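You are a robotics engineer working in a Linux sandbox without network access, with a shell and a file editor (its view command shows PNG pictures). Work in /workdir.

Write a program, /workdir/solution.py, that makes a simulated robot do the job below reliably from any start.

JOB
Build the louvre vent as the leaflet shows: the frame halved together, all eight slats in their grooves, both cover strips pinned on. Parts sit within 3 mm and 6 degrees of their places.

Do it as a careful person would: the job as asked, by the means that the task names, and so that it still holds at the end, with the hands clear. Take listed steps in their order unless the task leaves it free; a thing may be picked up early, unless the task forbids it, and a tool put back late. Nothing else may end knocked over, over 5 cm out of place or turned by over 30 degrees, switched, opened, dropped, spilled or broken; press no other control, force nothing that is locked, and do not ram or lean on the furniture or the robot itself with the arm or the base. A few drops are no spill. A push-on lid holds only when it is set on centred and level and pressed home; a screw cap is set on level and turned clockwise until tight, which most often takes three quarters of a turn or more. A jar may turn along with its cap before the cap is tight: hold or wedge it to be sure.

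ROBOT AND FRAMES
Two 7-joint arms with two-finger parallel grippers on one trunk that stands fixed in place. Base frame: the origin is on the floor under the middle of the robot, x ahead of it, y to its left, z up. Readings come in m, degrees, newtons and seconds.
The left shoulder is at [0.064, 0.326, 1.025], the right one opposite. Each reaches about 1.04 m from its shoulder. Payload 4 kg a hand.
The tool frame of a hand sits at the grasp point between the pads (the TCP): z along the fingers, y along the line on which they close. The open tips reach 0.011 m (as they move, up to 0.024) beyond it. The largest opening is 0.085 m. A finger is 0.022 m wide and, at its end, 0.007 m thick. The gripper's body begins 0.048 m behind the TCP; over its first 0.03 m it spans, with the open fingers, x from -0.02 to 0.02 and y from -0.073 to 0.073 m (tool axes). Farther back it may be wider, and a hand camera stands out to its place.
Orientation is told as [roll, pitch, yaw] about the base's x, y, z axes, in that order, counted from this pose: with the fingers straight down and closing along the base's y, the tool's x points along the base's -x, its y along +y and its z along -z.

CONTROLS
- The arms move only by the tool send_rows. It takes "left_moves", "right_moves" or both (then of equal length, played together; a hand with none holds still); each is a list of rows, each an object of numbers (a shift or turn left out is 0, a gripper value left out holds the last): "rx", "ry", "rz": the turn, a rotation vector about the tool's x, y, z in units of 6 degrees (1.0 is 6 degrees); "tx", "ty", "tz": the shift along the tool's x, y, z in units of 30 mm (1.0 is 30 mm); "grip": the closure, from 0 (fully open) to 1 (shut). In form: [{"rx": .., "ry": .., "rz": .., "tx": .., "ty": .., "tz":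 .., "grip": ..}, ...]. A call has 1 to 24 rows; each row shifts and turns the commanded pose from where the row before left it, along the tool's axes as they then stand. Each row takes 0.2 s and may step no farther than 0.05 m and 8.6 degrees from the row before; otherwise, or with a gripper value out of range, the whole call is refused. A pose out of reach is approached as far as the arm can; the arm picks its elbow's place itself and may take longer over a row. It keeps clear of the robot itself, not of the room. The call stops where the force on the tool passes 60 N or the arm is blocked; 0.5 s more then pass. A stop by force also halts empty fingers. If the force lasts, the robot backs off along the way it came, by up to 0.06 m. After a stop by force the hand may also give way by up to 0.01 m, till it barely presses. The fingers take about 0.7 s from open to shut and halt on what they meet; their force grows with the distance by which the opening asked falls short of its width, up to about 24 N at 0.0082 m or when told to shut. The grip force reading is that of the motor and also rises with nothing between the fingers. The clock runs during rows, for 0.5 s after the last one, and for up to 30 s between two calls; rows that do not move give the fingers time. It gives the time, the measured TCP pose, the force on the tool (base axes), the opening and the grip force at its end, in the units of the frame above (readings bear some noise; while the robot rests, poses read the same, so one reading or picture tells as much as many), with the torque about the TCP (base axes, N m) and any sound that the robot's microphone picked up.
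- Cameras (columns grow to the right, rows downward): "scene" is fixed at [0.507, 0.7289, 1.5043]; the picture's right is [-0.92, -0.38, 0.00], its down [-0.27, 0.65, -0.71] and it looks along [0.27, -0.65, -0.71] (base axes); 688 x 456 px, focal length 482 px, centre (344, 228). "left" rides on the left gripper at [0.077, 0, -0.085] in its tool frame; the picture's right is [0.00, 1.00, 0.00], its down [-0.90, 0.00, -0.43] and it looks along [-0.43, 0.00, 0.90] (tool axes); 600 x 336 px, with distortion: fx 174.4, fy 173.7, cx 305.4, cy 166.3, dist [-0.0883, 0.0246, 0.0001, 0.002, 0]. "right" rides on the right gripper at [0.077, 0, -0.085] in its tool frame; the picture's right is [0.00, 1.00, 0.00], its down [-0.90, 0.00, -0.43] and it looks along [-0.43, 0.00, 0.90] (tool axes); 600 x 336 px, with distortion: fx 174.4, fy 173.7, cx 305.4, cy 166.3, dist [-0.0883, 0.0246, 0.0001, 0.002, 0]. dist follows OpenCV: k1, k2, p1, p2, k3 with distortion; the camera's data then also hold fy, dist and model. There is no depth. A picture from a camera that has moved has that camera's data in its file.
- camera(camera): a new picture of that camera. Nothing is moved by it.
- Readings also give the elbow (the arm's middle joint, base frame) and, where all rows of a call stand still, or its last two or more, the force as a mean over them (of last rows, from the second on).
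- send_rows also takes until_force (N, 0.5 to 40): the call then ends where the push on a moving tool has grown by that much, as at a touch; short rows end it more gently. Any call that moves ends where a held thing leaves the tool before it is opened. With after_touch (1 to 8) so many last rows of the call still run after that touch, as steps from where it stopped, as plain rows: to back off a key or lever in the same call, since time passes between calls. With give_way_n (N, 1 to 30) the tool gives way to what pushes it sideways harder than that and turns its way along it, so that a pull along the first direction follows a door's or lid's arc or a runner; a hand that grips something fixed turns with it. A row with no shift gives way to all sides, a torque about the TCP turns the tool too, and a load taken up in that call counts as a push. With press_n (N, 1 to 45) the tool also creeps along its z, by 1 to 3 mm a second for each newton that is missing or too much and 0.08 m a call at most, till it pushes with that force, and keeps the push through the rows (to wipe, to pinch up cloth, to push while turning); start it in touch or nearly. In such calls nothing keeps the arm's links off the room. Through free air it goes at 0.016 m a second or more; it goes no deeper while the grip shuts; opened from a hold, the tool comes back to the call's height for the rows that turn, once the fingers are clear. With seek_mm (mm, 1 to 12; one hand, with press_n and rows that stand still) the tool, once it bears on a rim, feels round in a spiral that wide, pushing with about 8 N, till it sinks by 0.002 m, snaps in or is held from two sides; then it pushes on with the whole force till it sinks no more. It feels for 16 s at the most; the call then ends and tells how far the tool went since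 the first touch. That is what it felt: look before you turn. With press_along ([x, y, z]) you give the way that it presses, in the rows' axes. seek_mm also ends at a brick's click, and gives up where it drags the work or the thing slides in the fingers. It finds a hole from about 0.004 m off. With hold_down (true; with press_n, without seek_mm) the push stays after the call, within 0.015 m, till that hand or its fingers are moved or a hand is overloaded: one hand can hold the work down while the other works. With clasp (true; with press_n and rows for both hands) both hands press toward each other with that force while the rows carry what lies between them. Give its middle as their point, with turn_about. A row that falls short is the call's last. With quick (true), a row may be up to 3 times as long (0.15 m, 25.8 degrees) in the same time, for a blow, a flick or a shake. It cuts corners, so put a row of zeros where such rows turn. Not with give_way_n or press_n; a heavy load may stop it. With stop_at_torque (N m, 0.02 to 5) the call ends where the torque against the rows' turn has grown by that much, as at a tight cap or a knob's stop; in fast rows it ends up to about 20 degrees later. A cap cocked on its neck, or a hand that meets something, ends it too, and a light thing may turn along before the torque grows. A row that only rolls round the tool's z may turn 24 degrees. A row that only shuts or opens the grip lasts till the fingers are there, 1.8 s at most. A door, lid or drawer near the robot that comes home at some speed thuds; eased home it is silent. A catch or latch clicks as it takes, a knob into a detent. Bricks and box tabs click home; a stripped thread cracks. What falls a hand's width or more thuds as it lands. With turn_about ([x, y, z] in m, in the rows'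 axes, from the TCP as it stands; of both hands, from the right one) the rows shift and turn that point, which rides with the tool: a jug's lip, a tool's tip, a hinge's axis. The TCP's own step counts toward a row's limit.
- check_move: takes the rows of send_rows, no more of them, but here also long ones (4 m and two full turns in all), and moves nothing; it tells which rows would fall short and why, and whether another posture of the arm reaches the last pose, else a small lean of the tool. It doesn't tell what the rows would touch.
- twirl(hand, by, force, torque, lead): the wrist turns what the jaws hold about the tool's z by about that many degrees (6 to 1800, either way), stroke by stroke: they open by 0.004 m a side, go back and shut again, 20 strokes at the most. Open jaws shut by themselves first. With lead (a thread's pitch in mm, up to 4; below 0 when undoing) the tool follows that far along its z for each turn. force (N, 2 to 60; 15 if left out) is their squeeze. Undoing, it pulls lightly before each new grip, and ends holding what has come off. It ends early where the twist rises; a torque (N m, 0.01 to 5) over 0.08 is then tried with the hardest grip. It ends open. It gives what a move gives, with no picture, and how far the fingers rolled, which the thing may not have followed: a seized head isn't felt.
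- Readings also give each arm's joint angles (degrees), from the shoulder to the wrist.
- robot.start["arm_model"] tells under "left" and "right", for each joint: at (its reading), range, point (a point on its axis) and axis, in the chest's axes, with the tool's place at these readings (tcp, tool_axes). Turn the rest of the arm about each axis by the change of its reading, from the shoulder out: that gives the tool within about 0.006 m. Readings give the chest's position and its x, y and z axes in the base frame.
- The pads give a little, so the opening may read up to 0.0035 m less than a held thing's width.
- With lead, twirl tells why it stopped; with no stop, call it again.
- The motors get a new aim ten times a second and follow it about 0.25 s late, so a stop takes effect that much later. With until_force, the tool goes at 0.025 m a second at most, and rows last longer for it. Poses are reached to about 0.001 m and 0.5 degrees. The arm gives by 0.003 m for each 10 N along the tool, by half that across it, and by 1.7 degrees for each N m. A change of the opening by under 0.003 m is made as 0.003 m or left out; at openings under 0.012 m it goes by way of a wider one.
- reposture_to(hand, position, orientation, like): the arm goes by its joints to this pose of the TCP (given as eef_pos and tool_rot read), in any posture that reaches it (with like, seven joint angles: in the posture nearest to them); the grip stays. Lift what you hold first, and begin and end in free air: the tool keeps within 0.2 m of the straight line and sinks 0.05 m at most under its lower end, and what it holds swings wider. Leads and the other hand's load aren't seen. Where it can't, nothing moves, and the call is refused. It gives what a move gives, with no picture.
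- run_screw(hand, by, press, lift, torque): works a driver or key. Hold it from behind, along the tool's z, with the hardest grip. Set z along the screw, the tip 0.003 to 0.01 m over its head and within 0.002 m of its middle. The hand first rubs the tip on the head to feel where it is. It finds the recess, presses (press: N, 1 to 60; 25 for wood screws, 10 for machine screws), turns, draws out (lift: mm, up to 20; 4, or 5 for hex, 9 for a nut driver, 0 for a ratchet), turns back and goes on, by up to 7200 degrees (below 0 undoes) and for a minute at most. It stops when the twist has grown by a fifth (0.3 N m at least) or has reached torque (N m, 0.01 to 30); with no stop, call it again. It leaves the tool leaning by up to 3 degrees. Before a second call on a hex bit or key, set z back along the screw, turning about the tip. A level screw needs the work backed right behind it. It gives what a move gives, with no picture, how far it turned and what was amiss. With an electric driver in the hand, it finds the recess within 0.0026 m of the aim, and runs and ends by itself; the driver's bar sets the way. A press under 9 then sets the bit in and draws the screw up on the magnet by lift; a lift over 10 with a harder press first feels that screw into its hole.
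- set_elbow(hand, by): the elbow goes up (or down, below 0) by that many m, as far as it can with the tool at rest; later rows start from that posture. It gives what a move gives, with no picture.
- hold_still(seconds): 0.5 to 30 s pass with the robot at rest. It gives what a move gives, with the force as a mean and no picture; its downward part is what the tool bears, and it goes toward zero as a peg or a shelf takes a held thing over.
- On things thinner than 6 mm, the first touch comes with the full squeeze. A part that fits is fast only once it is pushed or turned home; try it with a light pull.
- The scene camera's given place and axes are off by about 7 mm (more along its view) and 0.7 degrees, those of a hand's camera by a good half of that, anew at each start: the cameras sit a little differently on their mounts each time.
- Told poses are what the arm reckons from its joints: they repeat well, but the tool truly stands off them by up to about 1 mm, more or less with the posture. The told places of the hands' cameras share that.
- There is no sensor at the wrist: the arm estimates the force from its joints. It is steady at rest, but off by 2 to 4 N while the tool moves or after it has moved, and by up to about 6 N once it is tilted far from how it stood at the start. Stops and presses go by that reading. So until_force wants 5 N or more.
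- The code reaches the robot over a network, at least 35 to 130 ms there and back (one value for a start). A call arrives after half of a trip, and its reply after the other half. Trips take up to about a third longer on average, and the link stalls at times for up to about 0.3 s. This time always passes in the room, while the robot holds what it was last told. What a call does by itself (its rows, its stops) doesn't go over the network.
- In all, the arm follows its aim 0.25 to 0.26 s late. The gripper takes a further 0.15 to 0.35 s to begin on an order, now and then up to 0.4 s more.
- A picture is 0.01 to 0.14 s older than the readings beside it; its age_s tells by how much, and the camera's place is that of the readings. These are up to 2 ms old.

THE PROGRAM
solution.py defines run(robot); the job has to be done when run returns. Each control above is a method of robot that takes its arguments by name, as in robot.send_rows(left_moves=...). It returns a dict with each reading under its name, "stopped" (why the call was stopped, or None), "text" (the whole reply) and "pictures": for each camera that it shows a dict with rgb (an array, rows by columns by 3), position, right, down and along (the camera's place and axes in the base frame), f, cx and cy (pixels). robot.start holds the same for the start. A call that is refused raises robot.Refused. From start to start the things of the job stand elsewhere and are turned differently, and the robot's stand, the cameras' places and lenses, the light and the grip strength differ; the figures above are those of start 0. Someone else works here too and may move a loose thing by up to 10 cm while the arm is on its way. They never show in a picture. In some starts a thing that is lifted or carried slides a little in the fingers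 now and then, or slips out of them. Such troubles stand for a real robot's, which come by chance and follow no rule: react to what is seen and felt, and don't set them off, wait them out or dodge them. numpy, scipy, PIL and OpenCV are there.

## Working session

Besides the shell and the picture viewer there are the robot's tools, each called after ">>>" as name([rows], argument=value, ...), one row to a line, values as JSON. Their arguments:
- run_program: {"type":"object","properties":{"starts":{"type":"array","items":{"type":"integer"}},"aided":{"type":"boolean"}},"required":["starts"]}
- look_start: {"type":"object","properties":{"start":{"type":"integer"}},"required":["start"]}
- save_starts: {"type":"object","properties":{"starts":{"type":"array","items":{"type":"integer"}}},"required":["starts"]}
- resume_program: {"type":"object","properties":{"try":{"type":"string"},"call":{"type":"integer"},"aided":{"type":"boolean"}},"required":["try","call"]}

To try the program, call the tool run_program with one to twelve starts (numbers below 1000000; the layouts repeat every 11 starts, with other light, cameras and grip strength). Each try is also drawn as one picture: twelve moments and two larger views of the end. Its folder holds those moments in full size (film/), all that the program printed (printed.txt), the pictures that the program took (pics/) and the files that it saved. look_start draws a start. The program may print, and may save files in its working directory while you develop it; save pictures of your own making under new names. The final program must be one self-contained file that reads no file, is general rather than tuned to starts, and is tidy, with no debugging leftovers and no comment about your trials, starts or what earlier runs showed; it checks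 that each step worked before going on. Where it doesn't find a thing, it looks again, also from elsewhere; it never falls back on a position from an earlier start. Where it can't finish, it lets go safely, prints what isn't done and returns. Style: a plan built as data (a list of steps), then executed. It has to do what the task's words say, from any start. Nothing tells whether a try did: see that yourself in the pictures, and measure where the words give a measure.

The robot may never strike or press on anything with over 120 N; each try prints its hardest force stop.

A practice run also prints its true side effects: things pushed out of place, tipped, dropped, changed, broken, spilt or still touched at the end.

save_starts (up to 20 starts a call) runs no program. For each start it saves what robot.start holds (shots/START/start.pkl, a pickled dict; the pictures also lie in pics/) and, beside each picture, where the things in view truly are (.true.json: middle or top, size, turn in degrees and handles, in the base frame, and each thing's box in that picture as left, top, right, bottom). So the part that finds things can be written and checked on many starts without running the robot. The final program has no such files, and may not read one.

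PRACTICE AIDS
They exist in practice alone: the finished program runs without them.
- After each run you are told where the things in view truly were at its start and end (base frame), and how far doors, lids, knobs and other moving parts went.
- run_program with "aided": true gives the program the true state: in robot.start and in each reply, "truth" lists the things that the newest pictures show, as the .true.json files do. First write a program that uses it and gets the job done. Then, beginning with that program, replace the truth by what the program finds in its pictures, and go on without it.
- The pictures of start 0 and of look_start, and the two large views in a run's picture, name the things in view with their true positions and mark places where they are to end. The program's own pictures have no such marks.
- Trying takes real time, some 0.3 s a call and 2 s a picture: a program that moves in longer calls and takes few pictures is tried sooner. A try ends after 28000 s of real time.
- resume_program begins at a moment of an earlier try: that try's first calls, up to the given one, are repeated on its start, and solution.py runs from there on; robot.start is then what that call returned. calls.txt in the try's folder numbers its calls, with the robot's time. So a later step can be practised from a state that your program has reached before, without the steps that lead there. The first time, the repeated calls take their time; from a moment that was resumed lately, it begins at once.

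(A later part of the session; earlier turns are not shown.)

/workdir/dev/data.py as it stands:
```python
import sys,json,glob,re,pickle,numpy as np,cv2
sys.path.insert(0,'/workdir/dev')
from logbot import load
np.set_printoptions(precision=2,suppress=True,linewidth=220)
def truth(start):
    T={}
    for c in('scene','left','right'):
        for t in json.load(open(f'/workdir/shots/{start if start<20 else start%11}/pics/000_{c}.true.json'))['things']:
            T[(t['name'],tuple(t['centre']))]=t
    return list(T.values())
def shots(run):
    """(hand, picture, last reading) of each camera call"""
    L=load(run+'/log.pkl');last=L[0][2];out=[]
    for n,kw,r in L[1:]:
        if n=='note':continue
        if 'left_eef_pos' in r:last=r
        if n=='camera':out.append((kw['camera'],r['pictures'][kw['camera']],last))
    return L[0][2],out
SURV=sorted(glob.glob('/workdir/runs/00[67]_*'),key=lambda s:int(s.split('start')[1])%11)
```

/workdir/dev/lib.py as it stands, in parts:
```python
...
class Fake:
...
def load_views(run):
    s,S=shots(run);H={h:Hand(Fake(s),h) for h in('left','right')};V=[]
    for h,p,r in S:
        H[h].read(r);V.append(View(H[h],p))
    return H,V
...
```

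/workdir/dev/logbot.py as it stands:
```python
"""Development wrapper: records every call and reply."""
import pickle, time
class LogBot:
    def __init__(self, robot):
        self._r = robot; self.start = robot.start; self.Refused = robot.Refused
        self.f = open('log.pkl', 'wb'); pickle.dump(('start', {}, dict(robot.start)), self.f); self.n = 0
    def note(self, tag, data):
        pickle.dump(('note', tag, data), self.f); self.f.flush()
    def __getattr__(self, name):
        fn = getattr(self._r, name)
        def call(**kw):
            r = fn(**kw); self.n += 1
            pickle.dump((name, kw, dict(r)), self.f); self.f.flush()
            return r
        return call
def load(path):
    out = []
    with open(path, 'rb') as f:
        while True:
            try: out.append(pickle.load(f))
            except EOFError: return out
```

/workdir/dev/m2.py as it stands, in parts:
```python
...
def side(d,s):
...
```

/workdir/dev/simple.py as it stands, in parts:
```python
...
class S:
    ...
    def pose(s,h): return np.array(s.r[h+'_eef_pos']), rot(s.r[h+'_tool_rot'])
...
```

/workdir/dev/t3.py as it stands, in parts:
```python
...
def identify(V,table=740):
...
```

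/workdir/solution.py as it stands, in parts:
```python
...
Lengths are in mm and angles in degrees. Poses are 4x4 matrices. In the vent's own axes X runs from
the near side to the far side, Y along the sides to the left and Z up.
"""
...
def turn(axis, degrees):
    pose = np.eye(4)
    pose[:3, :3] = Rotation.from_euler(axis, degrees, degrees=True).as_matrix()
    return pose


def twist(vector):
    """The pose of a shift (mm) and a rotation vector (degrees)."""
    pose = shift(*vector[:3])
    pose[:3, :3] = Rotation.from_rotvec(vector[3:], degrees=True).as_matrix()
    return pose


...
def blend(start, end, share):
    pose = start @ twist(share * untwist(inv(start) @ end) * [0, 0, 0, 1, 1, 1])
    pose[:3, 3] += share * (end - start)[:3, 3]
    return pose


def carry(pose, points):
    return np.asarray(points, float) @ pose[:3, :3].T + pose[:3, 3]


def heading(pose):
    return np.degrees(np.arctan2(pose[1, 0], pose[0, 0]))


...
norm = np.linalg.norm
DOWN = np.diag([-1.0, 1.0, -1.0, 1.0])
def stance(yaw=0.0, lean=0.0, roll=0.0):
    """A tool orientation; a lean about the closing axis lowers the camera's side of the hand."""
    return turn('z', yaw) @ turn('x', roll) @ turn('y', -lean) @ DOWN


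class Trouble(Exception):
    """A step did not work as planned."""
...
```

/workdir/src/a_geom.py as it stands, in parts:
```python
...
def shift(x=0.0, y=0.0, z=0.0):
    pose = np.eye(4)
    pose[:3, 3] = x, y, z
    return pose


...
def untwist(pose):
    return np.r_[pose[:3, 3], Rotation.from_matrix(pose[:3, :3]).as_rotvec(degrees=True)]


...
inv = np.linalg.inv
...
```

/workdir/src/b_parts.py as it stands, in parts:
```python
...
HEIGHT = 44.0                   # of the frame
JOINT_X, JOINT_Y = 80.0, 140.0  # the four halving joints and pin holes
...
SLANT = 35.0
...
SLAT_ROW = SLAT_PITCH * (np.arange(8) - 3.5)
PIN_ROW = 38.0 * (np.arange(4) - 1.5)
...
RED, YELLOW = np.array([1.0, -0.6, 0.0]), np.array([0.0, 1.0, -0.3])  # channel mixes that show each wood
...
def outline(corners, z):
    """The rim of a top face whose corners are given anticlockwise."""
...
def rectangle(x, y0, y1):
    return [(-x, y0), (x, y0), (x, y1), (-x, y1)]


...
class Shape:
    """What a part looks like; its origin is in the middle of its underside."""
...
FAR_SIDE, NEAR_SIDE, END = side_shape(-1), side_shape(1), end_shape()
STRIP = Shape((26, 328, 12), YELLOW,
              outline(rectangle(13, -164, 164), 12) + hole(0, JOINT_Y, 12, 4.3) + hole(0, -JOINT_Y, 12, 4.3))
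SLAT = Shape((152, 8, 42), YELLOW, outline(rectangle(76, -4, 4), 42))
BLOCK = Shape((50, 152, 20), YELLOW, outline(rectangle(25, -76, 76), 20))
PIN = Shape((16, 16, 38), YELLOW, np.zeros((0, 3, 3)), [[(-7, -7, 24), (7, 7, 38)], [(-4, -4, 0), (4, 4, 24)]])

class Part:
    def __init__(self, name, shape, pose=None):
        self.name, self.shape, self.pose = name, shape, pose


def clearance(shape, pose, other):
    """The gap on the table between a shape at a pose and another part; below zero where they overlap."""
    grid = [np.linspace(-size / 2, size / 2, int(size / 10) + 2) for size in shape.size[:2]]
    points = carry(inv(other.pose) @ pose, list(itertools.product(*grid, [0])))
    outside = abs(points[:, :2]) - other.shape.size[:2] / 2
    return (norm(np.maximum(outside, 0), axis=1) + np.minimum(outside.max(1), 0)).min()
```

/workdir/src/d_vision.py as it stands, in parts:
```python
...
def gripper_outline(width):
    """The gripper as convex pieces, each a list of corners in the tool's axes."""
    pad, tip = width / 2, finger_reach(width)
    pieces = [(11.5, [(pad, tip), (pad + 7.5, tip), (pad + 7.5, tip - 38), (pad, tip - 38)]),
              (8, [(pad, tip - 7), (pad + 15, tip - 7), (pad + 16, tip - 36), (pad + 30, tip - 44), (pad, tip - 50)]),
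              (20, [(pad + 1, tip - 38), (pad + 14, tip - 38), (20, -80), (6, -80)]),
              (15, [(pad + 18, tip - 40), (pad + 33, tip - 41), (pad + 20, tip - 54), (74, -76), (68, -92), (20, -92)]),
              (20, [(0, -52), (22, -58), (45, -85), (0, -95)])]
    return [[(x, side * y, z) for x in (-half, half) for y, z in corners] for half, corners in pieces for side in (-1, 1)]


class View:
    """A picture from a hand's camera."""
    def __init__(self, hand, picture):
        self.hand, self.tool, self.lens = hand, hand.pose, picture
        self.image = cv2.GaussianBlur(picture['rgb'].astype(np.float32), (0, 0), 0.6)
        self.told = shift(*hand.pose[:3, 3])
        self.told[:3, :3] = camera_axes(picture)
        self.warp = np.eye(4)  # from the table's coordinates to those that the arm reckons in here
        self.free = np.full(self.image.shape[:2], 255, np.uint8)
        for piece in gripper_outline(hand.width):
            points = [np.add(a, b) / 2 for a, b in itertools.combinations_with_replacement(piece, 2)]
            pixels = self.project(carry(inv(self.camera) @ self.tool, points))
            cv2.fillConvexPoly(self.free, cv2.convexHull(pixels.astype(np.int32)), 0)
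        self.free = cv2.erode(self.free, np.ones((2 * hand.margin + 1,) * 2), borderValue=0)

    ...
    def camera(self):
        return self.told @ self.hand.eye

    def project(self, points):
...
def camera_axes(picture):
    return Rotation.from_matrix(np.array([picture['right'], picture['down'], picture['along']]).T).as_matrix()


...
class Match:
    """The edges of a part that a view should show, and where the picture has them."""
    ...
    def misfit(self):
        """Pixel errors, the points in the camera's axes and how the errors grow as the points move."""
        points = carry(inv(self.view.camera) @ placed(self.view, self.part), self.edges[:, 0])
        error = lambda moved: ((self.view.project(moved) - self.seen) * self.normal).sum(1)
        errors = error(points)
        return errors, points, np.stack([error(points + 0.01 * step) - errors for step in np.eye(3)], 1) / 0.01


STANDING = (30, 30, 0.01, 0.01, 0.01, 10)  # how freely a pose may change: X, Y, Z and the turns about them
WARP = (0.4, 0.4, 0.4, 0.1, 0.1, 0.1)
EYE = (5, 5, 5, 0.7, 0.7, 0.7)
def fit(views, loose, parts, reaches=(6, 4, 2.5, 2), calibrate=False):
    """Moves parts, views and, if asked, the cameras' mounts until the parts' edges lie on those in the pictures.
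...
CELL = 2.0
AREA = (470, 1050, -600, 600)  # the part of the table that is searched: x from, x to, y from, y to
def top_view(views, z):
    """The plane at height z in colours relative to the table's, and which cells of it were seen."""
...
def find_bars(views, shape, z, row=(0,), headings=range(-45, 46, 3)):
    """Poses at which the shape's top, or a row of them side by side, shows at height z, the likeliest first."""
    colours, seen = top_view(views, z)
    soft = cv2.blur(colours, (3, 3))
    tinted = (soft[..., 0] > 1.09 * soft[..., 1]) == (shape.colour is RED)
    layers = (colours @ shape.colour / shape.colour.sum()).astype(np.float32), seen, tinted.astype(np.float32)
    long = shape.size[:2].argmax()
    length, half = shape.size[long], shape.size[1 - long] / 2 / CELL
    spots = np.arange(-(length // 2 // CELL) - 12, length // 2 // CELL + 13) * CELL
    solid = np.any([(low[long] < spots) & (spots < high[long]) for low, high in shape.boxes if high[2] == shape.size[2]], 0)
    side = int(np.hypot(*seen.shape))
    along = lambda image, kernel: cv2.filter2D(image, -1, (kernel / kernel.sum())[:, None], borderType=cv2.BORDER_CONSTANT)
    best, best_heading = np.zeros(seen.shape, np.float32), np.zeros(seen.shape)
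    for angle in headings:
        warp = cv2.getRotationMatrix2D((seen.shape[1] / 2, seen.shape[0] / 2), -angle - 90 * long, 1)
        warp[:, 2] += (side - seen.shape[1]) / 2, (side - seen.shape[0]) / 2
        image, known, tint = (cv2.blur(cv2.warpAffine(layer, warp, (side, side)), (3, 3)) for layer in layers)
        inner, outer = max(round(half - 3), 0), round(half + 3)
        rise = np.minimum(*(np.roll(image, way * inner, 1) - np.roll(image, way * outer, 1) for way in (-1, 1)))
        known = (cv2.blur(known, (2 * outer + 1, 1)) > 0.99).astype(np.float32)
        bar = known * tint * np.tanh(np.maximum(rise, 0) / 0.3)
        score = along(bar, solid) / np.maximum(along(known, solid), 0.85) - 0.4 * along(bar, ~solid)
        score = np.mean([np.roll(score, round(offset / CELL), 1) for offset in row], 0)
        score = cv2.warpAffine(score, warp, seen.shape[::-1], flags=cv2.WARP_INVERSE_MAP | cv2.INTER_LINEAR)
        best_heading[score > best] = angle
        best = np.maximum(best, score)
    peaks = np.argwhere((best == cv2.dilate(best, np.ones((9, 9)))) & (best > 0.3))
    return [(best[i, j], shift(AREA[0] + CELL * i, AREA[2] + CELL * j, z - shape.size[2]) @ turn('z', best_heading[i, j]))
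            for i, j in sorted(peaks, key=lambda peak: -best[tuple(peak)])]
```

View /workdir/v/a.png

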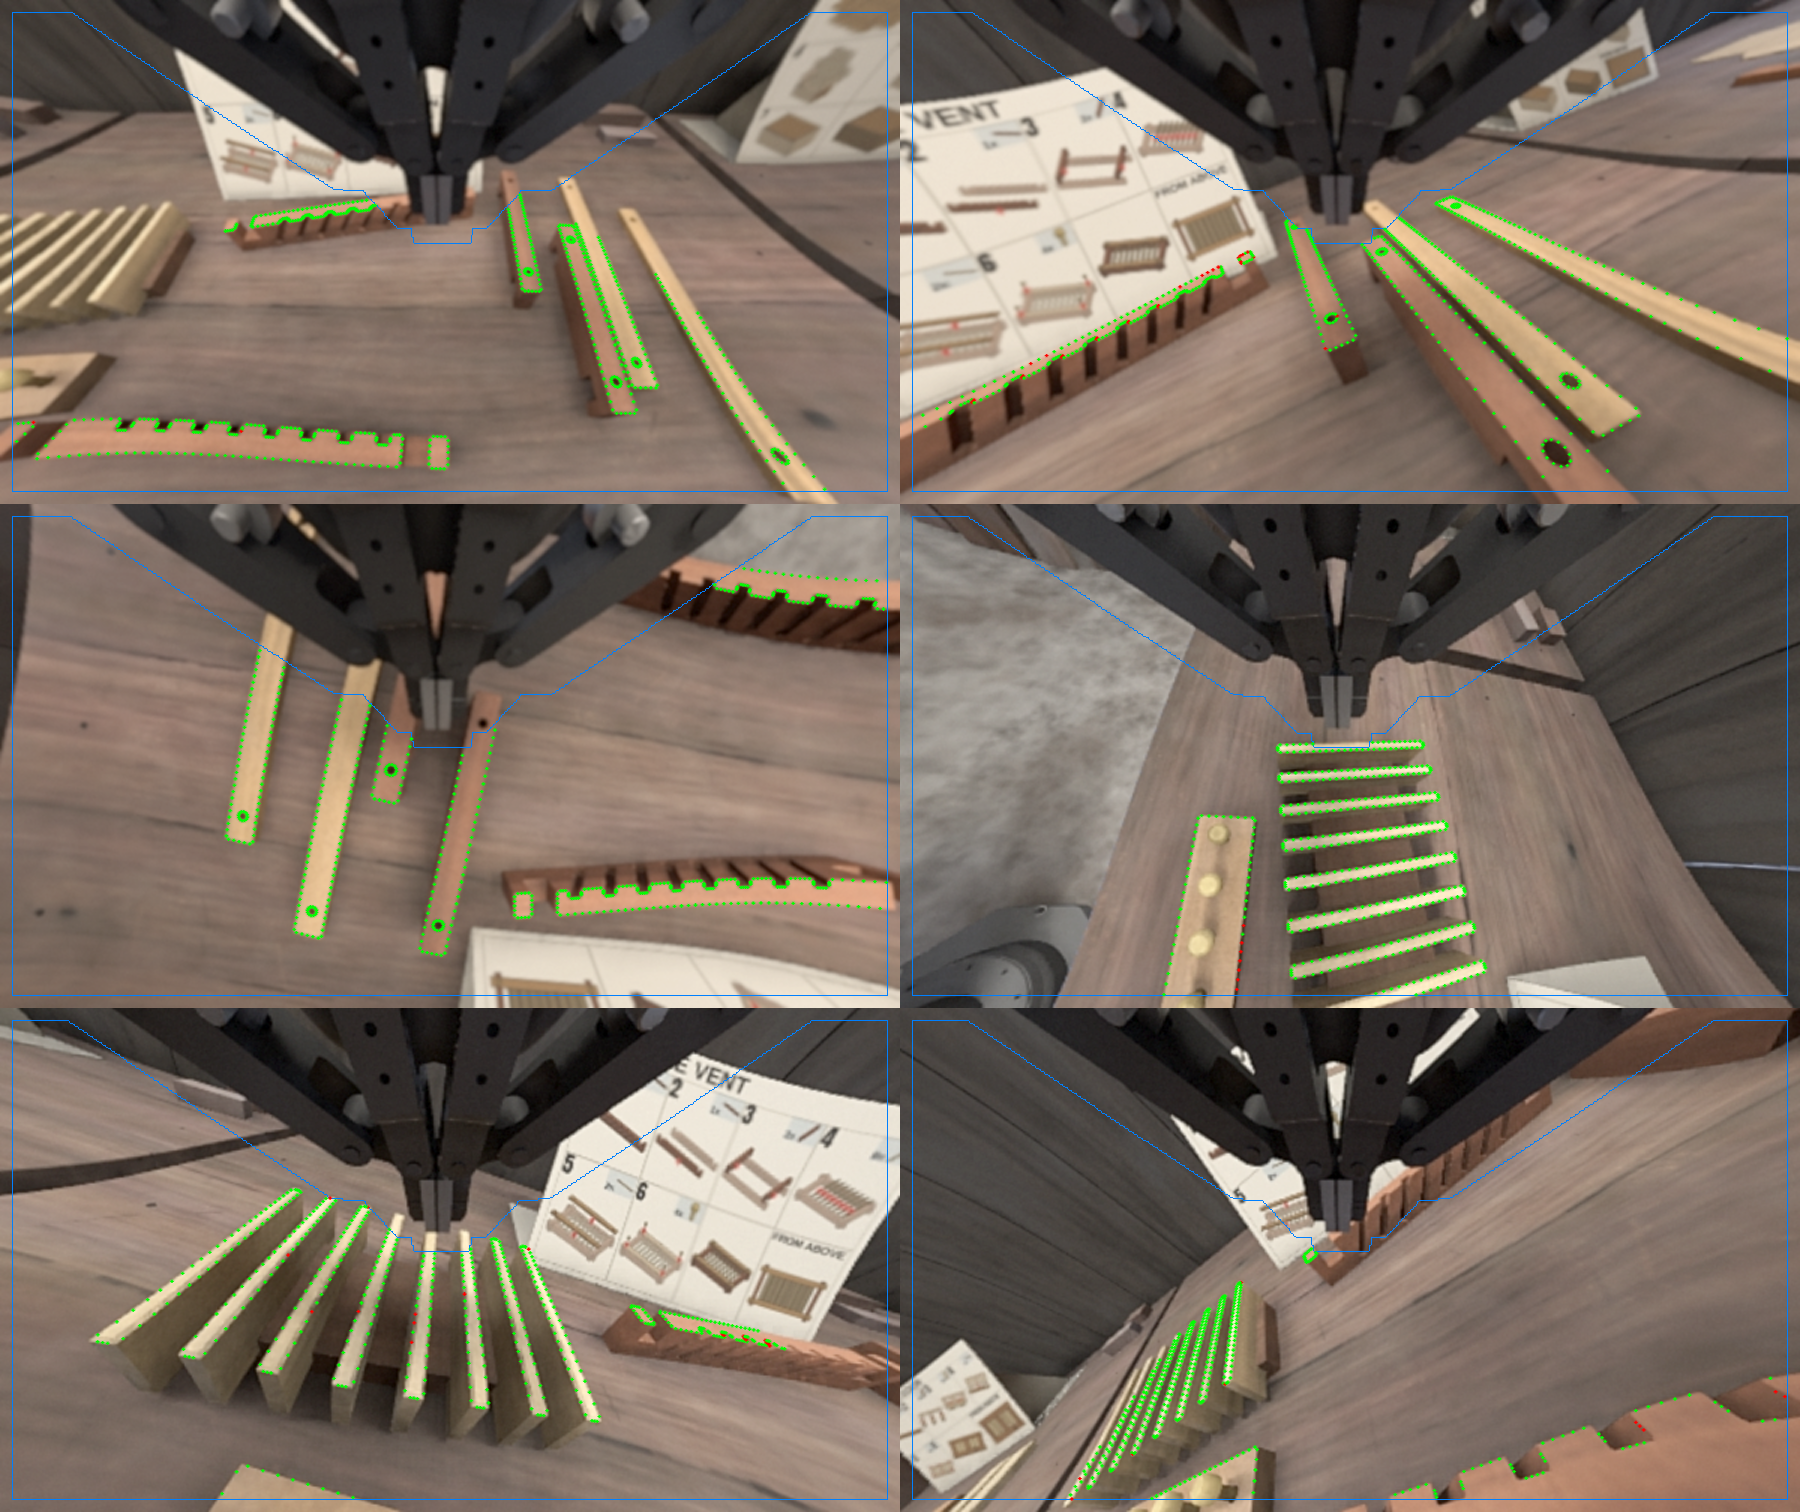

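```bash
cd /workdir/dev; cat > t4.py <<'E'
from t3 import *
import pickle
out=[]
for run in SURV:
    H,V=load_views(run)
    for k,rs in enumerate([(12,9,6,4,2.5),(5,3,2,2)]):
        for v in V:v.warp=np.eye(4)
        parts=identify(V);fit(V,{p:STANDING for p in parts},parts,rs,calibrate=True)
    out.append((run,{h:H[h].eye for h in H},[v.warp for v in V],[(p.name,p.pose) for p in parts]))
pickle.dump(out,open('surv.pkl','wb'))
E
python t4.py; cat > t5.py <<'E'
from lib import *
SH={'far vent side':FAR_SIDE,'near vent side':NEAR_SIDE,'vent end':END,'cover strip':STRIP,'louvre slat':SLAT,'block':BLOCK}
def get(i):
    run,eyes,warps,P=pickle.load(open('/workdir/dev/surv.pkl','rb'))[i];H,V=load_views(run)
    for h in H:H[h].eye=eyes[h]
    for v,w in zip(V,warps):v.warp=w
    return H,V,[Part(n,SH[n],p) for n,p in P]
if __name__=='__main__':
  for i in range(11):
    H,V,parts=get(i);b=parts[-1]
    pins=[Part('pin',PIN,b.pose@shift(0,y,10)) for y in PIN_ROW]
    res=[]
    for w in(46,48,50):
      for l in(150,152,154):
        b2=Part('b',Shape((w,l,20),YELLOW,outline(rectangle(w/2,-l/2,l/2),20)),b.pose);ws=[v.warp for v in V]
        q=fit(V,{p:STANDING for p in parts[:-1]+[b2]},parts[:-1]+[b2]+pins,(3,2))[b2];res.append(q[:,0].sum()/q[:,1].sum())
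    e0={h:H[h].eye for h in H}
    for v in V:v.warp=np.eye(4)
    fit(V,{p:(30,30,10,.01,.01,10) for p in parts},parts+pins,(3,2,2),calibrate=True)
    print(i,np.array(res),np.array([p.pose[2,3]-740 for p in parts]),*[untwist(inv(e0[h])@H[h].eye)[:3] for h in H])
E
python t5.py
```

```text
0 [0.65 0.78 0.76 0.9  0.99 0.98 0.61 0.73 0.79] [ 0.33  0.78  0.23  0.43  0.39  0.57  7.32  7.47  7.47  7.16  6.87  6.66  6.82  7.26 -1.1 ] [ 0.37 -0.38  0.26] [ 0.06  0.17 -0.54]
1 [0.58 0.71 0.63 0.89 1.   0.93 0.53 0.69 0.71] [0.52 0.62 0.43 0.35 0.12 0.23 7.62 7.65 7.78 7.56 7.45 7.45 7.44 8.09 0.09] [ 0.52 -0.05 -0.03] [-0.08  0.19 -0.44]
2 [0.72 0.79 0.72 0.95 1.   0.96 0.71 0.79 0.75] [ 0.45  0.61  0.31  0.28  0.52  0.48  7.37  7.46  7.5   7.54  7.34  7.18  7.    7.32 -0.53] [ 0.3  -0.18  0.2 ] [ 0.04  0.19 -0.46]
3 [0.58 0.71 0.62 0.95 1.   0.9  0.66 0.75 0.76] [-0.17  0.23 -0.35 -0.31 -0.42 -0.39  7.63  8.09  8.01  8.13  7.26  7.39  7.99  8.37  0.26] [ 0.06  0.22 -0.1 ] [ 0.   -0.05 -0.01]
4 [0.53 0.6  0.53 0.93 1.   0.94 0.59 0.67 0.59] [-0.08  0.    0.13  0.19  0.17  0.09  7.04  7.11  7.22  7.35  7.    6.72  6.72  7.14 -2.27] [ 0.4  -0.38  0.84] [-0.05 -0.03 -0.1 ]
5 [0.66 0.69 0.72 0.87 1.   1.   0.52 0.66 0.65] [ 0.23  0.49  0.06  0.19  0.06  0.09  7.61  7.67  7.86  7.85  7.79  7.88  7.65  7.8  -0.1 ] [ 0.45  0.19 -0.02] [-0.    0.07 -0.29]
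6 [0.72 0.78 0.72 0.98 1.   0.9  0.71 0.78 0.74] [ 0.05  0.28 -0.09 -0.2  -0.04 -0.01  7.45  7.66  8.37  8.35  7.54  7.45  7.32  7.48 -0.05] [ 0.09 -0.08 -0.02] [ 0.04  0.03 -0.13]
7 [0.68 0.78 0.7  0.96 0.99 0.91 0.65 0.73 0.73] [ 0.13  0.43 -0.    0.04 -0.16 -0.03  7.93  8.06  8.34  8.16  7.56  7.62  7.61  7.96  0.22] [ 0.14  0.19 -0.23] [ 0.01  0.09 -0.19]
8 [0.64 0.74 0.69 0.93 1.   0.98 0.62 0.71 0.69] [0.58 0.73 0.63 0.59 0.56 0.38 7.66 7.64 7.71 7.65 7.67 7.2  6.87 7.22 0.54] [0.44 0.01 0.03] [-0.04  0.22 -0.61]
9 [0.58 0.73 0.71 0.88 1.   0.98 0.56 0.67 0.66] [ 0.32  0.43  0.37  0.35  0.16  0.29  7.71  7.64  7.79  7.9   7.57  7.56  7.93  8.32 -0.69] [ 0.27  0.41 -0.11] [-0.07  0.08 -0.31]
10 [0.7  0.79 0.8  0.91 0.98 0.98 0.64 0.74 0.79] [0.46 0.49 0.52 0.54 0.38 0.49 7.46 7.46 7.75 7.62 7.72 7.43 7.21 7.15 0.28] [ 0.56 -0.01  0.07] [-0.08  0.18 -0.46]
```

```bash
cd /workdir; python - <<'E'
s=open('src/b_parts.py').read()
s=s.replace("Shape((50, 152, 20), YELLOW, outline(rectangle(25, -76, 76), 20))","Shape((48, 152, 20), YELLOW, outline(rectangle(24, -76, 76), 20))")
s=s.replace("""

class Part:""","""FRAME = Shape((208, 328, HEIGHT), RED, [])


class Part:""")
open('src/b_parts.py','w').write(s)
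s=open('src/d_vision.py').read()
s=s.replace("""    pieces = [(11.5, [(pad, tip), (pad + 7.5, tip), (pad + 7.5, tip - 38), (pad, tip - 38)]),
              (8, [(pad, tip - 7), (pad + 15, tip - 7), (pad + 16, tip - 36), (pad + 30, tip - 44), (pad, tip - 50)]),
              (20, [(pad + 1, tip - 38), (pad + 14, tip - 38), (20, -80), (6, -80)]),
              (15, [(pad + 18, tip - 40), (pad + 33, tip - 41), (pad + 20, tip - 54), (74, -76), (68, -92), (20, -92)]),
              (20, [(0, -52), (22, -58), (45, -85), (0, -95)])]""",
"""    pieces = [(11, [(pad, tip), (pad + 7, tip), (pad + 7, tip - 38), (pad, tip - 38)]),
              (7, [(pad, tip - 7), (pad + 14, tip - 7), (pad + 14, tip - 50), (pad, tip - 50)]),
              (19, [(pad + 1, tip - 41), (pad + 14, tip - 41), (20, -80), (6, -80)]),
              (14, [(pad + 8, tip - 43), (pad + 30, tip - 43), (72, -88), (20, -88)]),
              (19, [(0, -54), (22, -60), (45, -85), (0, -90)])]""")
s=s.replace("np.ones((2 * hand.margin + 1,) * 2), borderValue=0)","np.ones((2 * hand.margin + 1,) * 2, np.uint8))\n        self.free = cv2.erode(self.free, np.ones((7, 7), np.uint8), borderValue=0)")
s=s.replace("""STANDING = (30, 30, 0.01, 0.01, 0.01, 10)  # how freely a pose may change: X, Y, Z and the turns about them
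""","""# How freely a pose may change in a fit: along X, Y and Z and about them.
UNKNOWN = (30, 30, 0.01, 0.01, 0.01, 10)
STANDING = (3, 3, 0.01, 0.01, 0.01, 1.5)
""")
s=s.replace("""    return [(best[i, j], shift(AREA[0] + CELL * i, AREA[2] + CELL * j, z - shape.size[2]) @ turn('z', best_heading[i, j]))
""","""    return [shift(AREA[0] + CELL * i, AREA[2] + CELL * j, z - shape.size[2]) @ turn('z', best_heading[i, j])
""")
s+='''

def table_edge(views, z):
    """The x at which the table begins in front of the robot; the floor and the table's trim are bluer than its top."""
    colours, seen = top_view(views, z)
    band = slice(int((-200 - AREA[2]) / CELL), int((200 - AREA[2]) / CELL))
    off = (colours[:70, band, 2] > 1.2 * colours[:70, band, 0]) | (seen[:70, band] == 0)
    return AREA[0] + CELL * (np.nonzero(np.r_[1, off.mean(1)] > 0.3)[0].max())
'''
open('src/d_vision.py','w').write(s)
E
git mv 2>/dev/null; mv src/c_hand.py src/e_hand.py; cat > src/e_hand.py <<'E'


# ---------------------------------------------------------------- hands

SHOULDER = {'left': (60, 330, 1025), 'right': (60, -330, 1025)}
WRIST = 309.0        # from the tool's origin back to the wrist
REACH = 700.0        # from shoulder to wrist, with some to spare
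JITTER = np.diag(np.square([0.33] * 3 + [0.16] * 3))  # of the arm about its commanded pose


def stretch(name, tool):
    return norm(carry(tool, (0, 0, -WRIST)) - SHOULDER[name])


class Hand:
    """One arm with its gripper and camera. Goals are given in the table's coordinates."""

    def __init__(self, robot, name):
        self.robot, self.name = robot, name
        self.load, self.grip = None, None  # the held part and its pose in the tool's axes
        self.warp, self.margin = np.eye(4), 12
        self.read(robot.start, anchor=True)
        picture = robot.start['pictures'][name]
        self.eye = shift(*(1000 * np.array(picture['position']) - self.pose[:3, 3]) @ camera_axes(picture))

    def read(self, reply, anchor=False):
        value = lambda key: np.array(reply[f'{self.name}_{key}'], float)
        self.pose = shift(*1000 * value('eef_pos')) @ turn('xyz', value('tool_rot')) @ DOWN
        self.width, self.force = 1000 * value('width'), value('contact_force')
        if anchor:
            self.aim, self.doubt = self.pose, JITTER
        if self.load:
            self.load.pose = self.pose @ self.grip

    @property
    def at(self):
        """The commanded pose."""
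        return inv(self.warp) @ self.aim

    @property
    def load_at(self):
        """Where the held part is."""
        return inv(self.warp) @ self.load.pose

    def view(self):
        return View(self, self.robot.camera(camera=self.name)['pictures'][self.name])

    def reposture(self, goal, like):
        angles = Rotation.from_matrix((goal @ DOWN)[:3, :3]).as_euler('xyz', degrees=True)
        self.read(self.robot.reposture_to(hand=self.name, position=(goal[:3, 3] / 1000).tolist(),
                                          orientation=angles.tolist(), like=list(like)), anchor=True)

    def send(self, rows, **options):
        reply = self.robot.send_rows(**{f'{self.name}_moves': rows}, **options)
        self.read(reply, anchor=bool(reply['stopped']))
        return reply['stopped']

    def fingers(self, opening):
        self.send([{'grip': 1 - opening / 85}])

    def move(self, *goals, opening=None, pace=45.0, contact=False, **options):
        """Goes through the goals at pace mm a row. Returns why the arm stopped early, if it did."""
        poses = [self.aim]
        for goal in goals:
            start, goal = poses[-1], self.warp @ goal
            way = untwist(inv(start) @ goal)
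            count = int(max(norm(way[:3]) / pace, norm(way[3:]) / 8)) + 1
            poses += [blend(start, goal, (index + 1) / count) for index in range(count)]
        rows = [dict(zip(('tx', 'ty', 'tz', 'rx', 'ry', 'rz'), (untwist(inv(a) @ b) / [30, 30, 30, 6, 6, 6]).tolist()))
                for a, b in zip(poses, poses[1:])]
        if opening is not None:
            rows[0]['grip'] = 1 - opening / 85
        for first in range(0, len(rows), 24):
            stopped = self.send(rows[first:first + 24], **options)
            if stopped:
                return stopped
        self.follow(poses[-1], contact)
        return None

    def follow(self, aim, contact):
        """Rows add to a commanded pose that is never told, so it is filtered from the readings in free air."""
        back = inv(aim) @ self.aim
        spread = np.kron(np.eye(2), back[:3, :3])
        spread[:3, 3:] = np.radians(np.cross(back[:3, 3], back[:3, :3].T).T)
        self.aim, self.doubt = aim, spread @ self.doubt @ spread.T + 0.02 * JITTER
        if not contact:
            error = untwist(inv(aim) @ self.pose)
            if error @ np.linalg.solve(self.doubt + JITTER, error) > 40:
                self.aim, self.doubt = self.pose, JITTER
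            else:
                gain = self.doubt @ inv(self.doubt + JITTER)
                self.aim, self.doubt = aim @ twist(gain @ error), self.doubt - gain @ self.doubt

    def bring(self, *poses, **options):
        """Moves the held part through the poses."""
        return self.move(*(pose @ inv(self.grip) for pose in poses), **options)
E
cat > src/f_job.py <<'E'


# ---------------------------------------------------------------- the job

HOME = {'left': (shift(480, 360, 1020) @ stance(20), (-27, 26, -60, 79, 22, 88, 135)),
        'right': (shift(480, -400, 1020) @ stance(-60), (-15, 18, -25, 90, 8, 75, 115))}
# Where the hands look from: x, y, height over the table, yaw, lean, roll.
SURVEY = {'right': [(660, -130, 210, 0, 12, 0), (700, -250, 140, -20, 30, 15), (690, -380, 200, -90, 0, 12),
                    (720, -260, 130, -170, -25, 0), (690, -70, 160, -90, -20, 15)],
          'left': [(660, 290, 210, 0, 12, 0), (680, 390, 190, 90, 0, -12), (720, 330, 120, 10, 28, -15),
                   (660, 60, 130, -10, 25, 35)]}
RACK_FLOOR = 7.5


def grasp(shape, x, y, depth, yaw, lean):
    """A tool pose in a part's axes with the finger tips that deep under its top."""
    return shift(x, y, shape.size[2] - depth) @ stance(yaw, lean) @ shift(z=-24)


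END_GRASP = grasp(END, -15, 0, 20, 0, 28)
SLAT_GRASP = grasp(SLAT, -20, 0, 12, 0, 28)


def seat(groove):
    """A seated slat's pose in the vent's axes."""
    return shift(0, SLAT_ROW[groove], 24.2) @ turn('x', SLANT) @ shift(z=-21)


class Job:
    def __init__(self, robot):
        self.robot = robot
        self.left, self.right = Hand(robot, 'left'), Hand(robot, 'right')
        self.table = 740.0  # a first guess; the survey measures it
        self.far, self.near = Part('far side', FAR_SIDE), Part('near side', NEAR_SIDE)
        self.ends = [Part(f'end {i + 1}', END) for i in range(2)]
        self.slats = [Part(f'slat {i + 1}', SLAT) for i in range(8)]
        self.strips = [Part(f'cover strip {i + 1}', STRIP) for i in range(2)]
        self.pins = [Part(f'pin {i + 1}', PIN) for i in range(4)]
        self.block = Part('pin block', BLOCK)
        self.parts = [self.far, self.near, *self.ends, *self.slats, *self.strips, *self.pins, self.block]
        self.site = None

    # ------------------------------------------------------------ finding things

    def survey(self):
        """Finds all parts and the true places of the hands' cameras."""
        for hand in (self.right, self.left):
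            hand.reposture(*HOME[hand.name])
        views = []
        for hand in (self.right, self.left):
            for x, y, z, *angles in SURVEY[hand.name]:
                hand.move(shift(x, y, self.table + z) @ stance(*angles), opening=0)
                views.append(hand.view())
            self.park(hand)
        boards = [part for part in self.parts if part.shape is not PIN]
        flat = [self.far, self.near, *self.ends, *self.strips]
        for reaches, freedom in (((12, 9, 6, 4, 2.5, 2), (30, 30, 10, 0.01, 0.01, 10)), ((5, 3, 2, 2), UNKNOWN)):
            for view in views:
                view.warp = np.eye(4)
            self.identify(views)
            tally = fit(views, dict.fromkeys(boards, freedom), self.parts, reaches, calibrate=True)
            self.table = np.mean([part.pose[2, 3] for part in flat])
        for part in boards:
            if not confirmed(tally[part]):
                raise Trouble(f'the {part.name} was not found')
        self.stand_pins()
        self.site = self.choose_site(table_edge(views, self.table))
        self.left.margin = self.right.margin = 4

    def identify(self, views):
        found = []

        def take(shape, top, count, order, **options):
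            poses = []
            for pose in find_bars(views, shape, self.table + top, **options):
                if len(poses) < count and all(clearance(shape, pose, other) > -4 for other in found):
                    poses.append(pose)
                    found.append(Part('', shape, pose))
            if len(poses) < count:
                raise Trouble('not all parts were found')
            return sorted(poses, key=lambda pose: -pose[order, 3])

        self.far.pose, self.near.pose = take(FAR_SIDE, HEIGHT, 2, 0)
        self.ends[0].pose, self.ends[1].pose = take(END, HEIGHT, 2, 1)
        self.strips[0].pose, self.strips[1].pose = take(STRIP, 12, 2, 1, headings=range(-135, -44, 3))
        rack, = take(SLAT, RACK_FLOOR + 42, 1, 1, row=SLAT_ROW)
        for slat, y in zip(self.slats, SLAT_ROW):
            slat.pose = rack @ shift(y=y)
        self.block.pose, = take(BLOCK, 20, 1, 1)
        self.stand_pins()

    def stand_pins(self):
        for pin, y in zip(self.pins, PIN_ROW):
            pin.pose = self.block.pose @ shift(0, y, 10)

    def choose_site(self, edge):
        """A free place for the vent at which both arms reach all that they have to."""
        things = [*self.ends, *self.strips, self.slats[0], self.block]

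        def cost(site):
            room = min(clearance(FRAME, site, thing) for thing in things)
            front = carry(site, [(-104, -164, 0), (-104, 164, 0)])[:, 0].min() - edge
            reach = max(stretch('left', site @ seat(0) @ shift(z=55) @ SLAT_GRASP),
                        stretch('right', site @ shift(0, JOINT_Y, 55) @ END_GRASP))
            return reach + 5 * max(0, 25 - room) + 5 * max(0, 10 - front) + 0.5 * abs(heading(site))

        return min((shift(x, y, self.table) @ turn('z', angle) for x in range(620, 711, 10)
                    for y in range(-40, 51, 10) for angle in range(-21, 4, 3)), key=cost)

    def look(self, hand, *parts, reaches=(6, 4, 2.5, 2)):
        """Measures the parts and the hand's load in a new picture. Returns those that were not where expected."""
        view = hand.view()
        loose = dict.fromkeys(parts, STANDING)
        if hand.load:
            pinched_in_x = abs(hand.grip[1, 0]) > 0.7
            loose[hand.load] = (0.4, 4, 4, 4, 0.4, 0.4) if pinched_in_x else (4, 0.4, 4, 0.4, 4, 0.4)
        before = {part: part.pose for part in loose}
        tally = fit([view], loose, self.parts, reaches)
        missed = [part for part in loose if not confirmed(tally[part])]
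        for part in missed:
            part.pose = before[part]
        hand.warp = view.warp
        if hand.load:
            hand.grip = inv(hand.pose) @ hand.load.pose
        self.note(view, loose, before, tally)
        return missed

    def note(self, *args):
        pass

    # ------------------------------------------------------------ handling things

    def park(self, hand):
        self.travel(hand, HOME[hand.name][0])

    def travel(self, hand, goal, **options):
        """Goes to the goal over everything that stands on the table."""
        raised = lambda pose: shift(z=max(0, self.table + 125 - pose[2, 3])) @ pose
        if hand.move(raised(hand.at), raised(goal), goal, **options):
            raise Trouble(f'the {hand.name} arm was stopped on its way')

    def pick(self, hand, part, hold, opening, tilt=np.eye(4)):
        """Takes the part with the tool at hold, in the part's axes."""
        tool = lambda rise: part.pose @ tilt @ shift(z=rise) @ hold
        self.travel(hand, tool(55), opening=opening)
        if self.look(hand, part):
            raise Trouble(f'the {part.name} is not where it was')
        hand.move(tool(30))
        if hand.move(tool(0), until_force=10):
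            raise Trouble(f'the fingers met something at the {part.name}')
        hand.fingers(0)
        if abs(hand.width - part.shape.size[:2].min() + 1) > 3:
            raise Trouble(f'the {part.name} was not caught')
        hand.load, hand.grip = part, inv(hold)

    def release(self, hand, opening):
        part = hand.load
        part.pose, hand.load = hand.load_at, None
        hand.fingers(opening)

    def level(self, pose, z=0.0):
        """The pose set upright at a height over the table."""
        return shift(*pose[:2, 3], self.table + z) @ turn('z', heading(pose))

    # ------------------------------------------------------------ the sides

    def move_side(self, side, goal, beside=()):
        """Carries a side, just clear of the table, to the pose that goal() gives."""
        hand = self.right
        for y, roll in [(-20, 0), (-50, 0)] + [(-60, roll) for roll in range(4, 29, 2)]:
            hold = grasp(side.shape, 0, y, 24 - roll / 4, -90, -24)
            tilt = shift(-10) @ turn('y', -roll) @ shift(10)
            if stretch('right', side.pose @ tilt @ shift(z=55) @ hold) < REACH + 10:
                break
        self.pick(hand, side, hold, 40 + roll, tilt)
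        hand.bring(shift(z=6) @ side.pose @ tilt if 0 else shift(z=6) @ hand.at @ hand.grip, pace=10)
        hand.bring(shift(z=6) @ goal(), pace=20)
        self.look(hand, *beside)
        hand.bring(shift(z=3) @ goal(), pace=10)
        hand.bring(shift(z=-0.7) @ goal(), pace=3, contact=True)
        self.release(hand, 40)
        side.pose = self.level(side.pose)
        hand.move(shift(z=50) @ hand.at)
        self.look(hand, side, *beside)

    def lay_far_side(self):
        goal = self.site @ shift(JOINT_X)
        if min(clearance(FAR_SIDE, blend(self.far.pose, goal, share), self.near) for share in (0, 0.5, 1)) < 45:
            self.move_side(self.near, lambda: self.site @ shift(-JOINT_X))
        self.move_side(self.far, lambda: goal)

    def lay_near_side(self):
        self.move_side(self.near, lambda: self.far.pose @ shift(-2 * JOINT_X), [self.far])


def confirmed(tally):
    """Whether a fit found enough of a part's lengthwise and crosswise edges."""
    (long_found, long_shown), (cross_found, cross_shown) = tally
    return long_found >= max(6, 0.6 * long_shown) and cross_found >= 0.5 * cross_shown
E
cat > dev/hooks.py <<'E'


# ================================================================ development hooks
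import sys, pickle, os, time, traceback
sys.path.insert(0,'/workdir/dev')
from logbot import LogBot
np.set_printoptions(precision=2,suppress=True,linewidth=200)
def draw(view,parts,loose,scale=1.5,reach=2):
    im=(255*(view.lens['rgb']/255.)**.75).astype(np.uint8)[...,::-1];im=cv2.resize(im,None,fx=scale,fy=scale,interpolation=cv2.INTER_CUBIC)
    c,_=cv2.findContours(cv2.resize(view.free,None,fx=scale,fy=scale,interpolation=0),cv2.RETR_LIST,cv2.CHAIN_APPROX_NONE);cv2.drawContours(im,c,-1,(255,128,0),1)
    for p in loose:
        m=Match(view,p,parts,reach)
        if not len(m.edges):continue
        e,P,_=m.misfit();uv=view.project(P)
        for u,w,ee in zip(uv,m.weight,e):
            cv2.circle(im,tuple(((u+.5)*scale*8-4).astype(int)),9,(0,255,0) if w>.3 and abs(ee)<1 else (0,0,255),-1,cv2.LINE_AA,3)
    return im[::-1,::-1].copy()
def log(*a):
    with open('dev.txt','a') as f:print(*a,file=f)
class Dev(Job):
    def note(self,view,loose,before,tally):
        n=self.robot.n
        cv2.imwrite(f'fit{n:04d}.jpg',draw(view,self.parts,loose))
        log(f'[{n}] look',view.hand.name,'warp',untwist(inv(view.camera)@view.warp@view.camera))
        for p in loose:log('      ',p.name,'HELD' if p is view.hand.load else '',untwist(inv(before[p])@p.pose),tally[p].astype(int).tolist(),'' if confirmed(tally[p]) else 'MISSED')
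    def state(self):
        ref=lambda v:('@',v.name) if isinstance(v,Part) else [ref(x) for x in v] if isinstance(v,list) else v
        return dict(parts={p.name:{k:v for k,v in vars(p).items() if k!='shape'} for p in self.parts},
            job={k:ref(v) for k,v in vars(self).items() if k not in('robot','left','right')},
            hands={h.name:{k:ref(v) for k,v in vars(h).items() if k!='robot'} for h in(self.left,self.right)})
    def save(self,tag=''):
        n=self.robot.n;pickle.dump(self.state(),open(f'state{n:04d}.pkl','wb'));log(f'[{n}] ==== {tag}')
    def restore(self,path):
        s=pickle.load(open(path,'rb'));P={p.name:p for p in self.parts}
        de=lambda v:P[v[1]] if isinstance(v,tuple) and len(v)==2 and isinstance(v[0],str) and v[0]=='@' else [de(x) for x in v] if isinstance(v,list) else v
        for n,d in s['parts'].items():vars(P[n]).update(d)
        vars(self).update({k:de(v) for k,v in s['job'].items()})
        for h in(self.left,self.right):vars(h).update({k:de(v) for k,v in s['hands'][h.name].items()})
        self.robot.n=int(path[-8:-4])
def resumed(robot,path):
    robot=LogBot(robot);st=dict(robot.start);st['pictures']=pickle.load(open('/workdir/shots/0/start.pkl','rb'))['pictures']
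    r=pickle.load(open('/workdir/shots/0/start.pkl','rb'));r.update(st);robot.start=r
    j=Dev(robot);j.restore(path);return j
_move=Hand.move
def _logged(self,*goals,**kw):
    s=_move(self,*goals,**kw)
    log(f'[{self.robot.n}]   move',self.name,self.pose[:3,3].round(1),'err',untwist(inv(self.warp@goals[-1])@self.pose),'F',self.force,'w %.1f'%self.width,'st %d'%stretch(self.name,self.pose),s or '')
    return s
Hand.move=_logged
E
cat > dev/exp1.py <<'E'
def run(robot):
    j=Dev(LogBot(robot));j.survey();log('table',j.table,'site',j.site[:3,3],heading(j.site));j.save('survey')
    j.lay_far_side();j.save('far');j.lay_near_side();j.save('near');log('rel',untwist(inv(j.far.pose@shift(-160))@j.near.pose))
    h=j.right;e=j.ends[0];j.pick(h,e,END_GRASP,30);h.bring(shift(z=60)@h.at@h.grip,pace=20)
    j.travel(h,j.far.pose@shift(-80,140,52)@END_GRASP,pace=30);j.look(h,j.far,j.near);j.save('end held')
E
cat > build.sh <<'E'
#!/bin/bash
# build.sh [experiment file]
cd /workdir
if [ -n "$1" ]; then cat src/[a-z]_*.py dev/hooks.py $1 > solution.py; else cat src/[a-z]_*.py > solution.py; fi
python -c "import solution"
E
chmod +x build.sh; ./build.sh dev/exp1.py; cd dev; cat > t6.py <<'E'
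from t5 import *
for i in range(11):
    H,V,parts=get(i);j=Job(Fake(H['left'].robot.start));P=[p.pose for p in parts]
    j.far.pose,j.near.pose=P[:2];j.ends[0].pose,j.ends[1].pose,j.strips[0].pose,j.strips[1].pose=P[2:6];j.block.pose=P[-1]
    for s,p in zip(j.slats,P[6:14]):s.pose=p
    e=table_edge(V,740);s=j.choose_site(e)
    print(i,e,s[:2,3],round(heading(s)),[int(clearance(FRAME,s,t)) for t in[*j.ends,j.slats[0],j.block]],int(stretch('left', s @ seat(0) @ shift(z=55) @ SLAT_GRASP)),int(stretch('right', s @ shift(0, JOINT_Y, 55) @ END_GRASP)),int(carry(s, [(-104, -164, 0), (-104, 164, 0)])[:, 0].min()-e))
E
time python t6.py
```

```text
0 518.0 [650.  40.] -6 [153, 81, 45, 52] 692 688 11
1 518.0 [660.  20.] -9 [55, 108, 59, 33] 697 691 13
2 518.0 [670.   0.] -12 [94, 34, 55, 33] 702 694 16
3 518.0 [650.  40.] -6 [133, 87, 57, 43] 692 688 11
4 518.0 [650.  40.] -6 [131, 91, 33, 25] 692 688 11
5 518.0 [710.   0.] -12 [99, 33, 35, 30] 724 722 56
6 518.0 [660.  20.] -9 [111, 55, 34, 50] 697 691 13
7 518.0 [650.  40.] -6 [145, 91, 30, 54] 692 688 11
8 518.0 [700.   0.] -12 [83, 35, 39, 31] 718 715 46
9 518.0 [700. -10.] -15 [75, 32, 84, 25] 708 719 39
10 518.0 [670.   0.] -12 [96, 31, 32, 60] 702 694 16
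real	0m17.515s
user	0m16.910s
sys	0m0.322s
```

>>> run_program(starts=[0], aided=true)

```text
start 0: the program ran to its end; ended at 97 s after 56 calls; force stops 0; side effects: vent end1 is still touched; picture: runs/008_start0/film.png
truly, at the start (base frame, m): far vent side middle [0.849, -0.017, 0.762], turned -93.0 degrees; near vent side middle [0.565, 0.029, 0.762], turned -94.0 degrees; vent end middle [0.797, -0.232, 0.762], turned -95.0 degrees; cover strip middle [0.755, -0.345, 0.746], turned -2.0 degrees; vent end middle [0.721, -0.297, 0.762], turned -90.0 degrees; cover strip middle [0.768, -0.446, 0.746], turned 6.0 degrees; louvre slat middle [0.773, 0.446, 0.769], turned -98.0 degrees; louvre slat middle [0.769, 0.418, 0.769], turned -98.0 degrees; louvre slat middle [0.766, 0.389, 0.769], turned -98.0 degrees; louvre slat middle [0.762, 0.36, 0.769], turned -98.0 degrees; louvre slat middle [0.758, 0.331, 0.769], turned -98.0 degrees; louvre slat middle [0.754, 0.303, 0.769], turned -98.0 degrees; louvre slat middle [0.75, 0.274, 0.769], turned -98.0 degrees; louvre slat middle [0.746, 0.245, 0.769], turned -98.0 degrees; headed pin middle [0.606, 0.396, 0.769], turned -94.0 degrees; headed pin middle [0.603, 0.358, 0.769], turned -94.0 degrees
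truly, at the end (base frame, m): far vent side middle [0.73, 0.032, 0.762], turned -96.0 degrees; near vent side middle [0.572, 0.048, 0.762], turned -96.0 degrees; vent end middle [0.666, 0.178, 0.813], turned -96.0 degrees; cover strip middle [0.755, -0.345, 0.746], turned -2.0 degrees; vent end middle [0.721, -0.297, 0.762], turned -90.0 degrees; cover strip middle [0.768, -0.446, 0.746], turned 6.0 degrees; louvre slat middle [0.773, 0.446, 0.769], turned -98.0 degrees; louvre slat middle [0.769, 0.418, 0.769], turned -98.0 degrees; louvre slat middle [0.766, 0.389, 0.769], turned -98.0 degrees; louvre slat middle [0.762, 0.36, 0.769], turned -98.0 degrees; louvre slat middle [0.758, 0.331, 0.769], turned -98.0 degrees; louvre slat middle [0.754, 0.303, 0.769], turned -98.0 degrees; louvre slat middle [0.75, 0.274, 0.769], turned -98.0 degrees; louvre slat middle [0.746, 0.245, 0.769], turned -98.0 degrees; headed pin middle [0.606, 0.396, 0.769], turned -94.0 degrees; headed pin middle [0.603, 0.358, 0.769], turned -94.0 degrees
```

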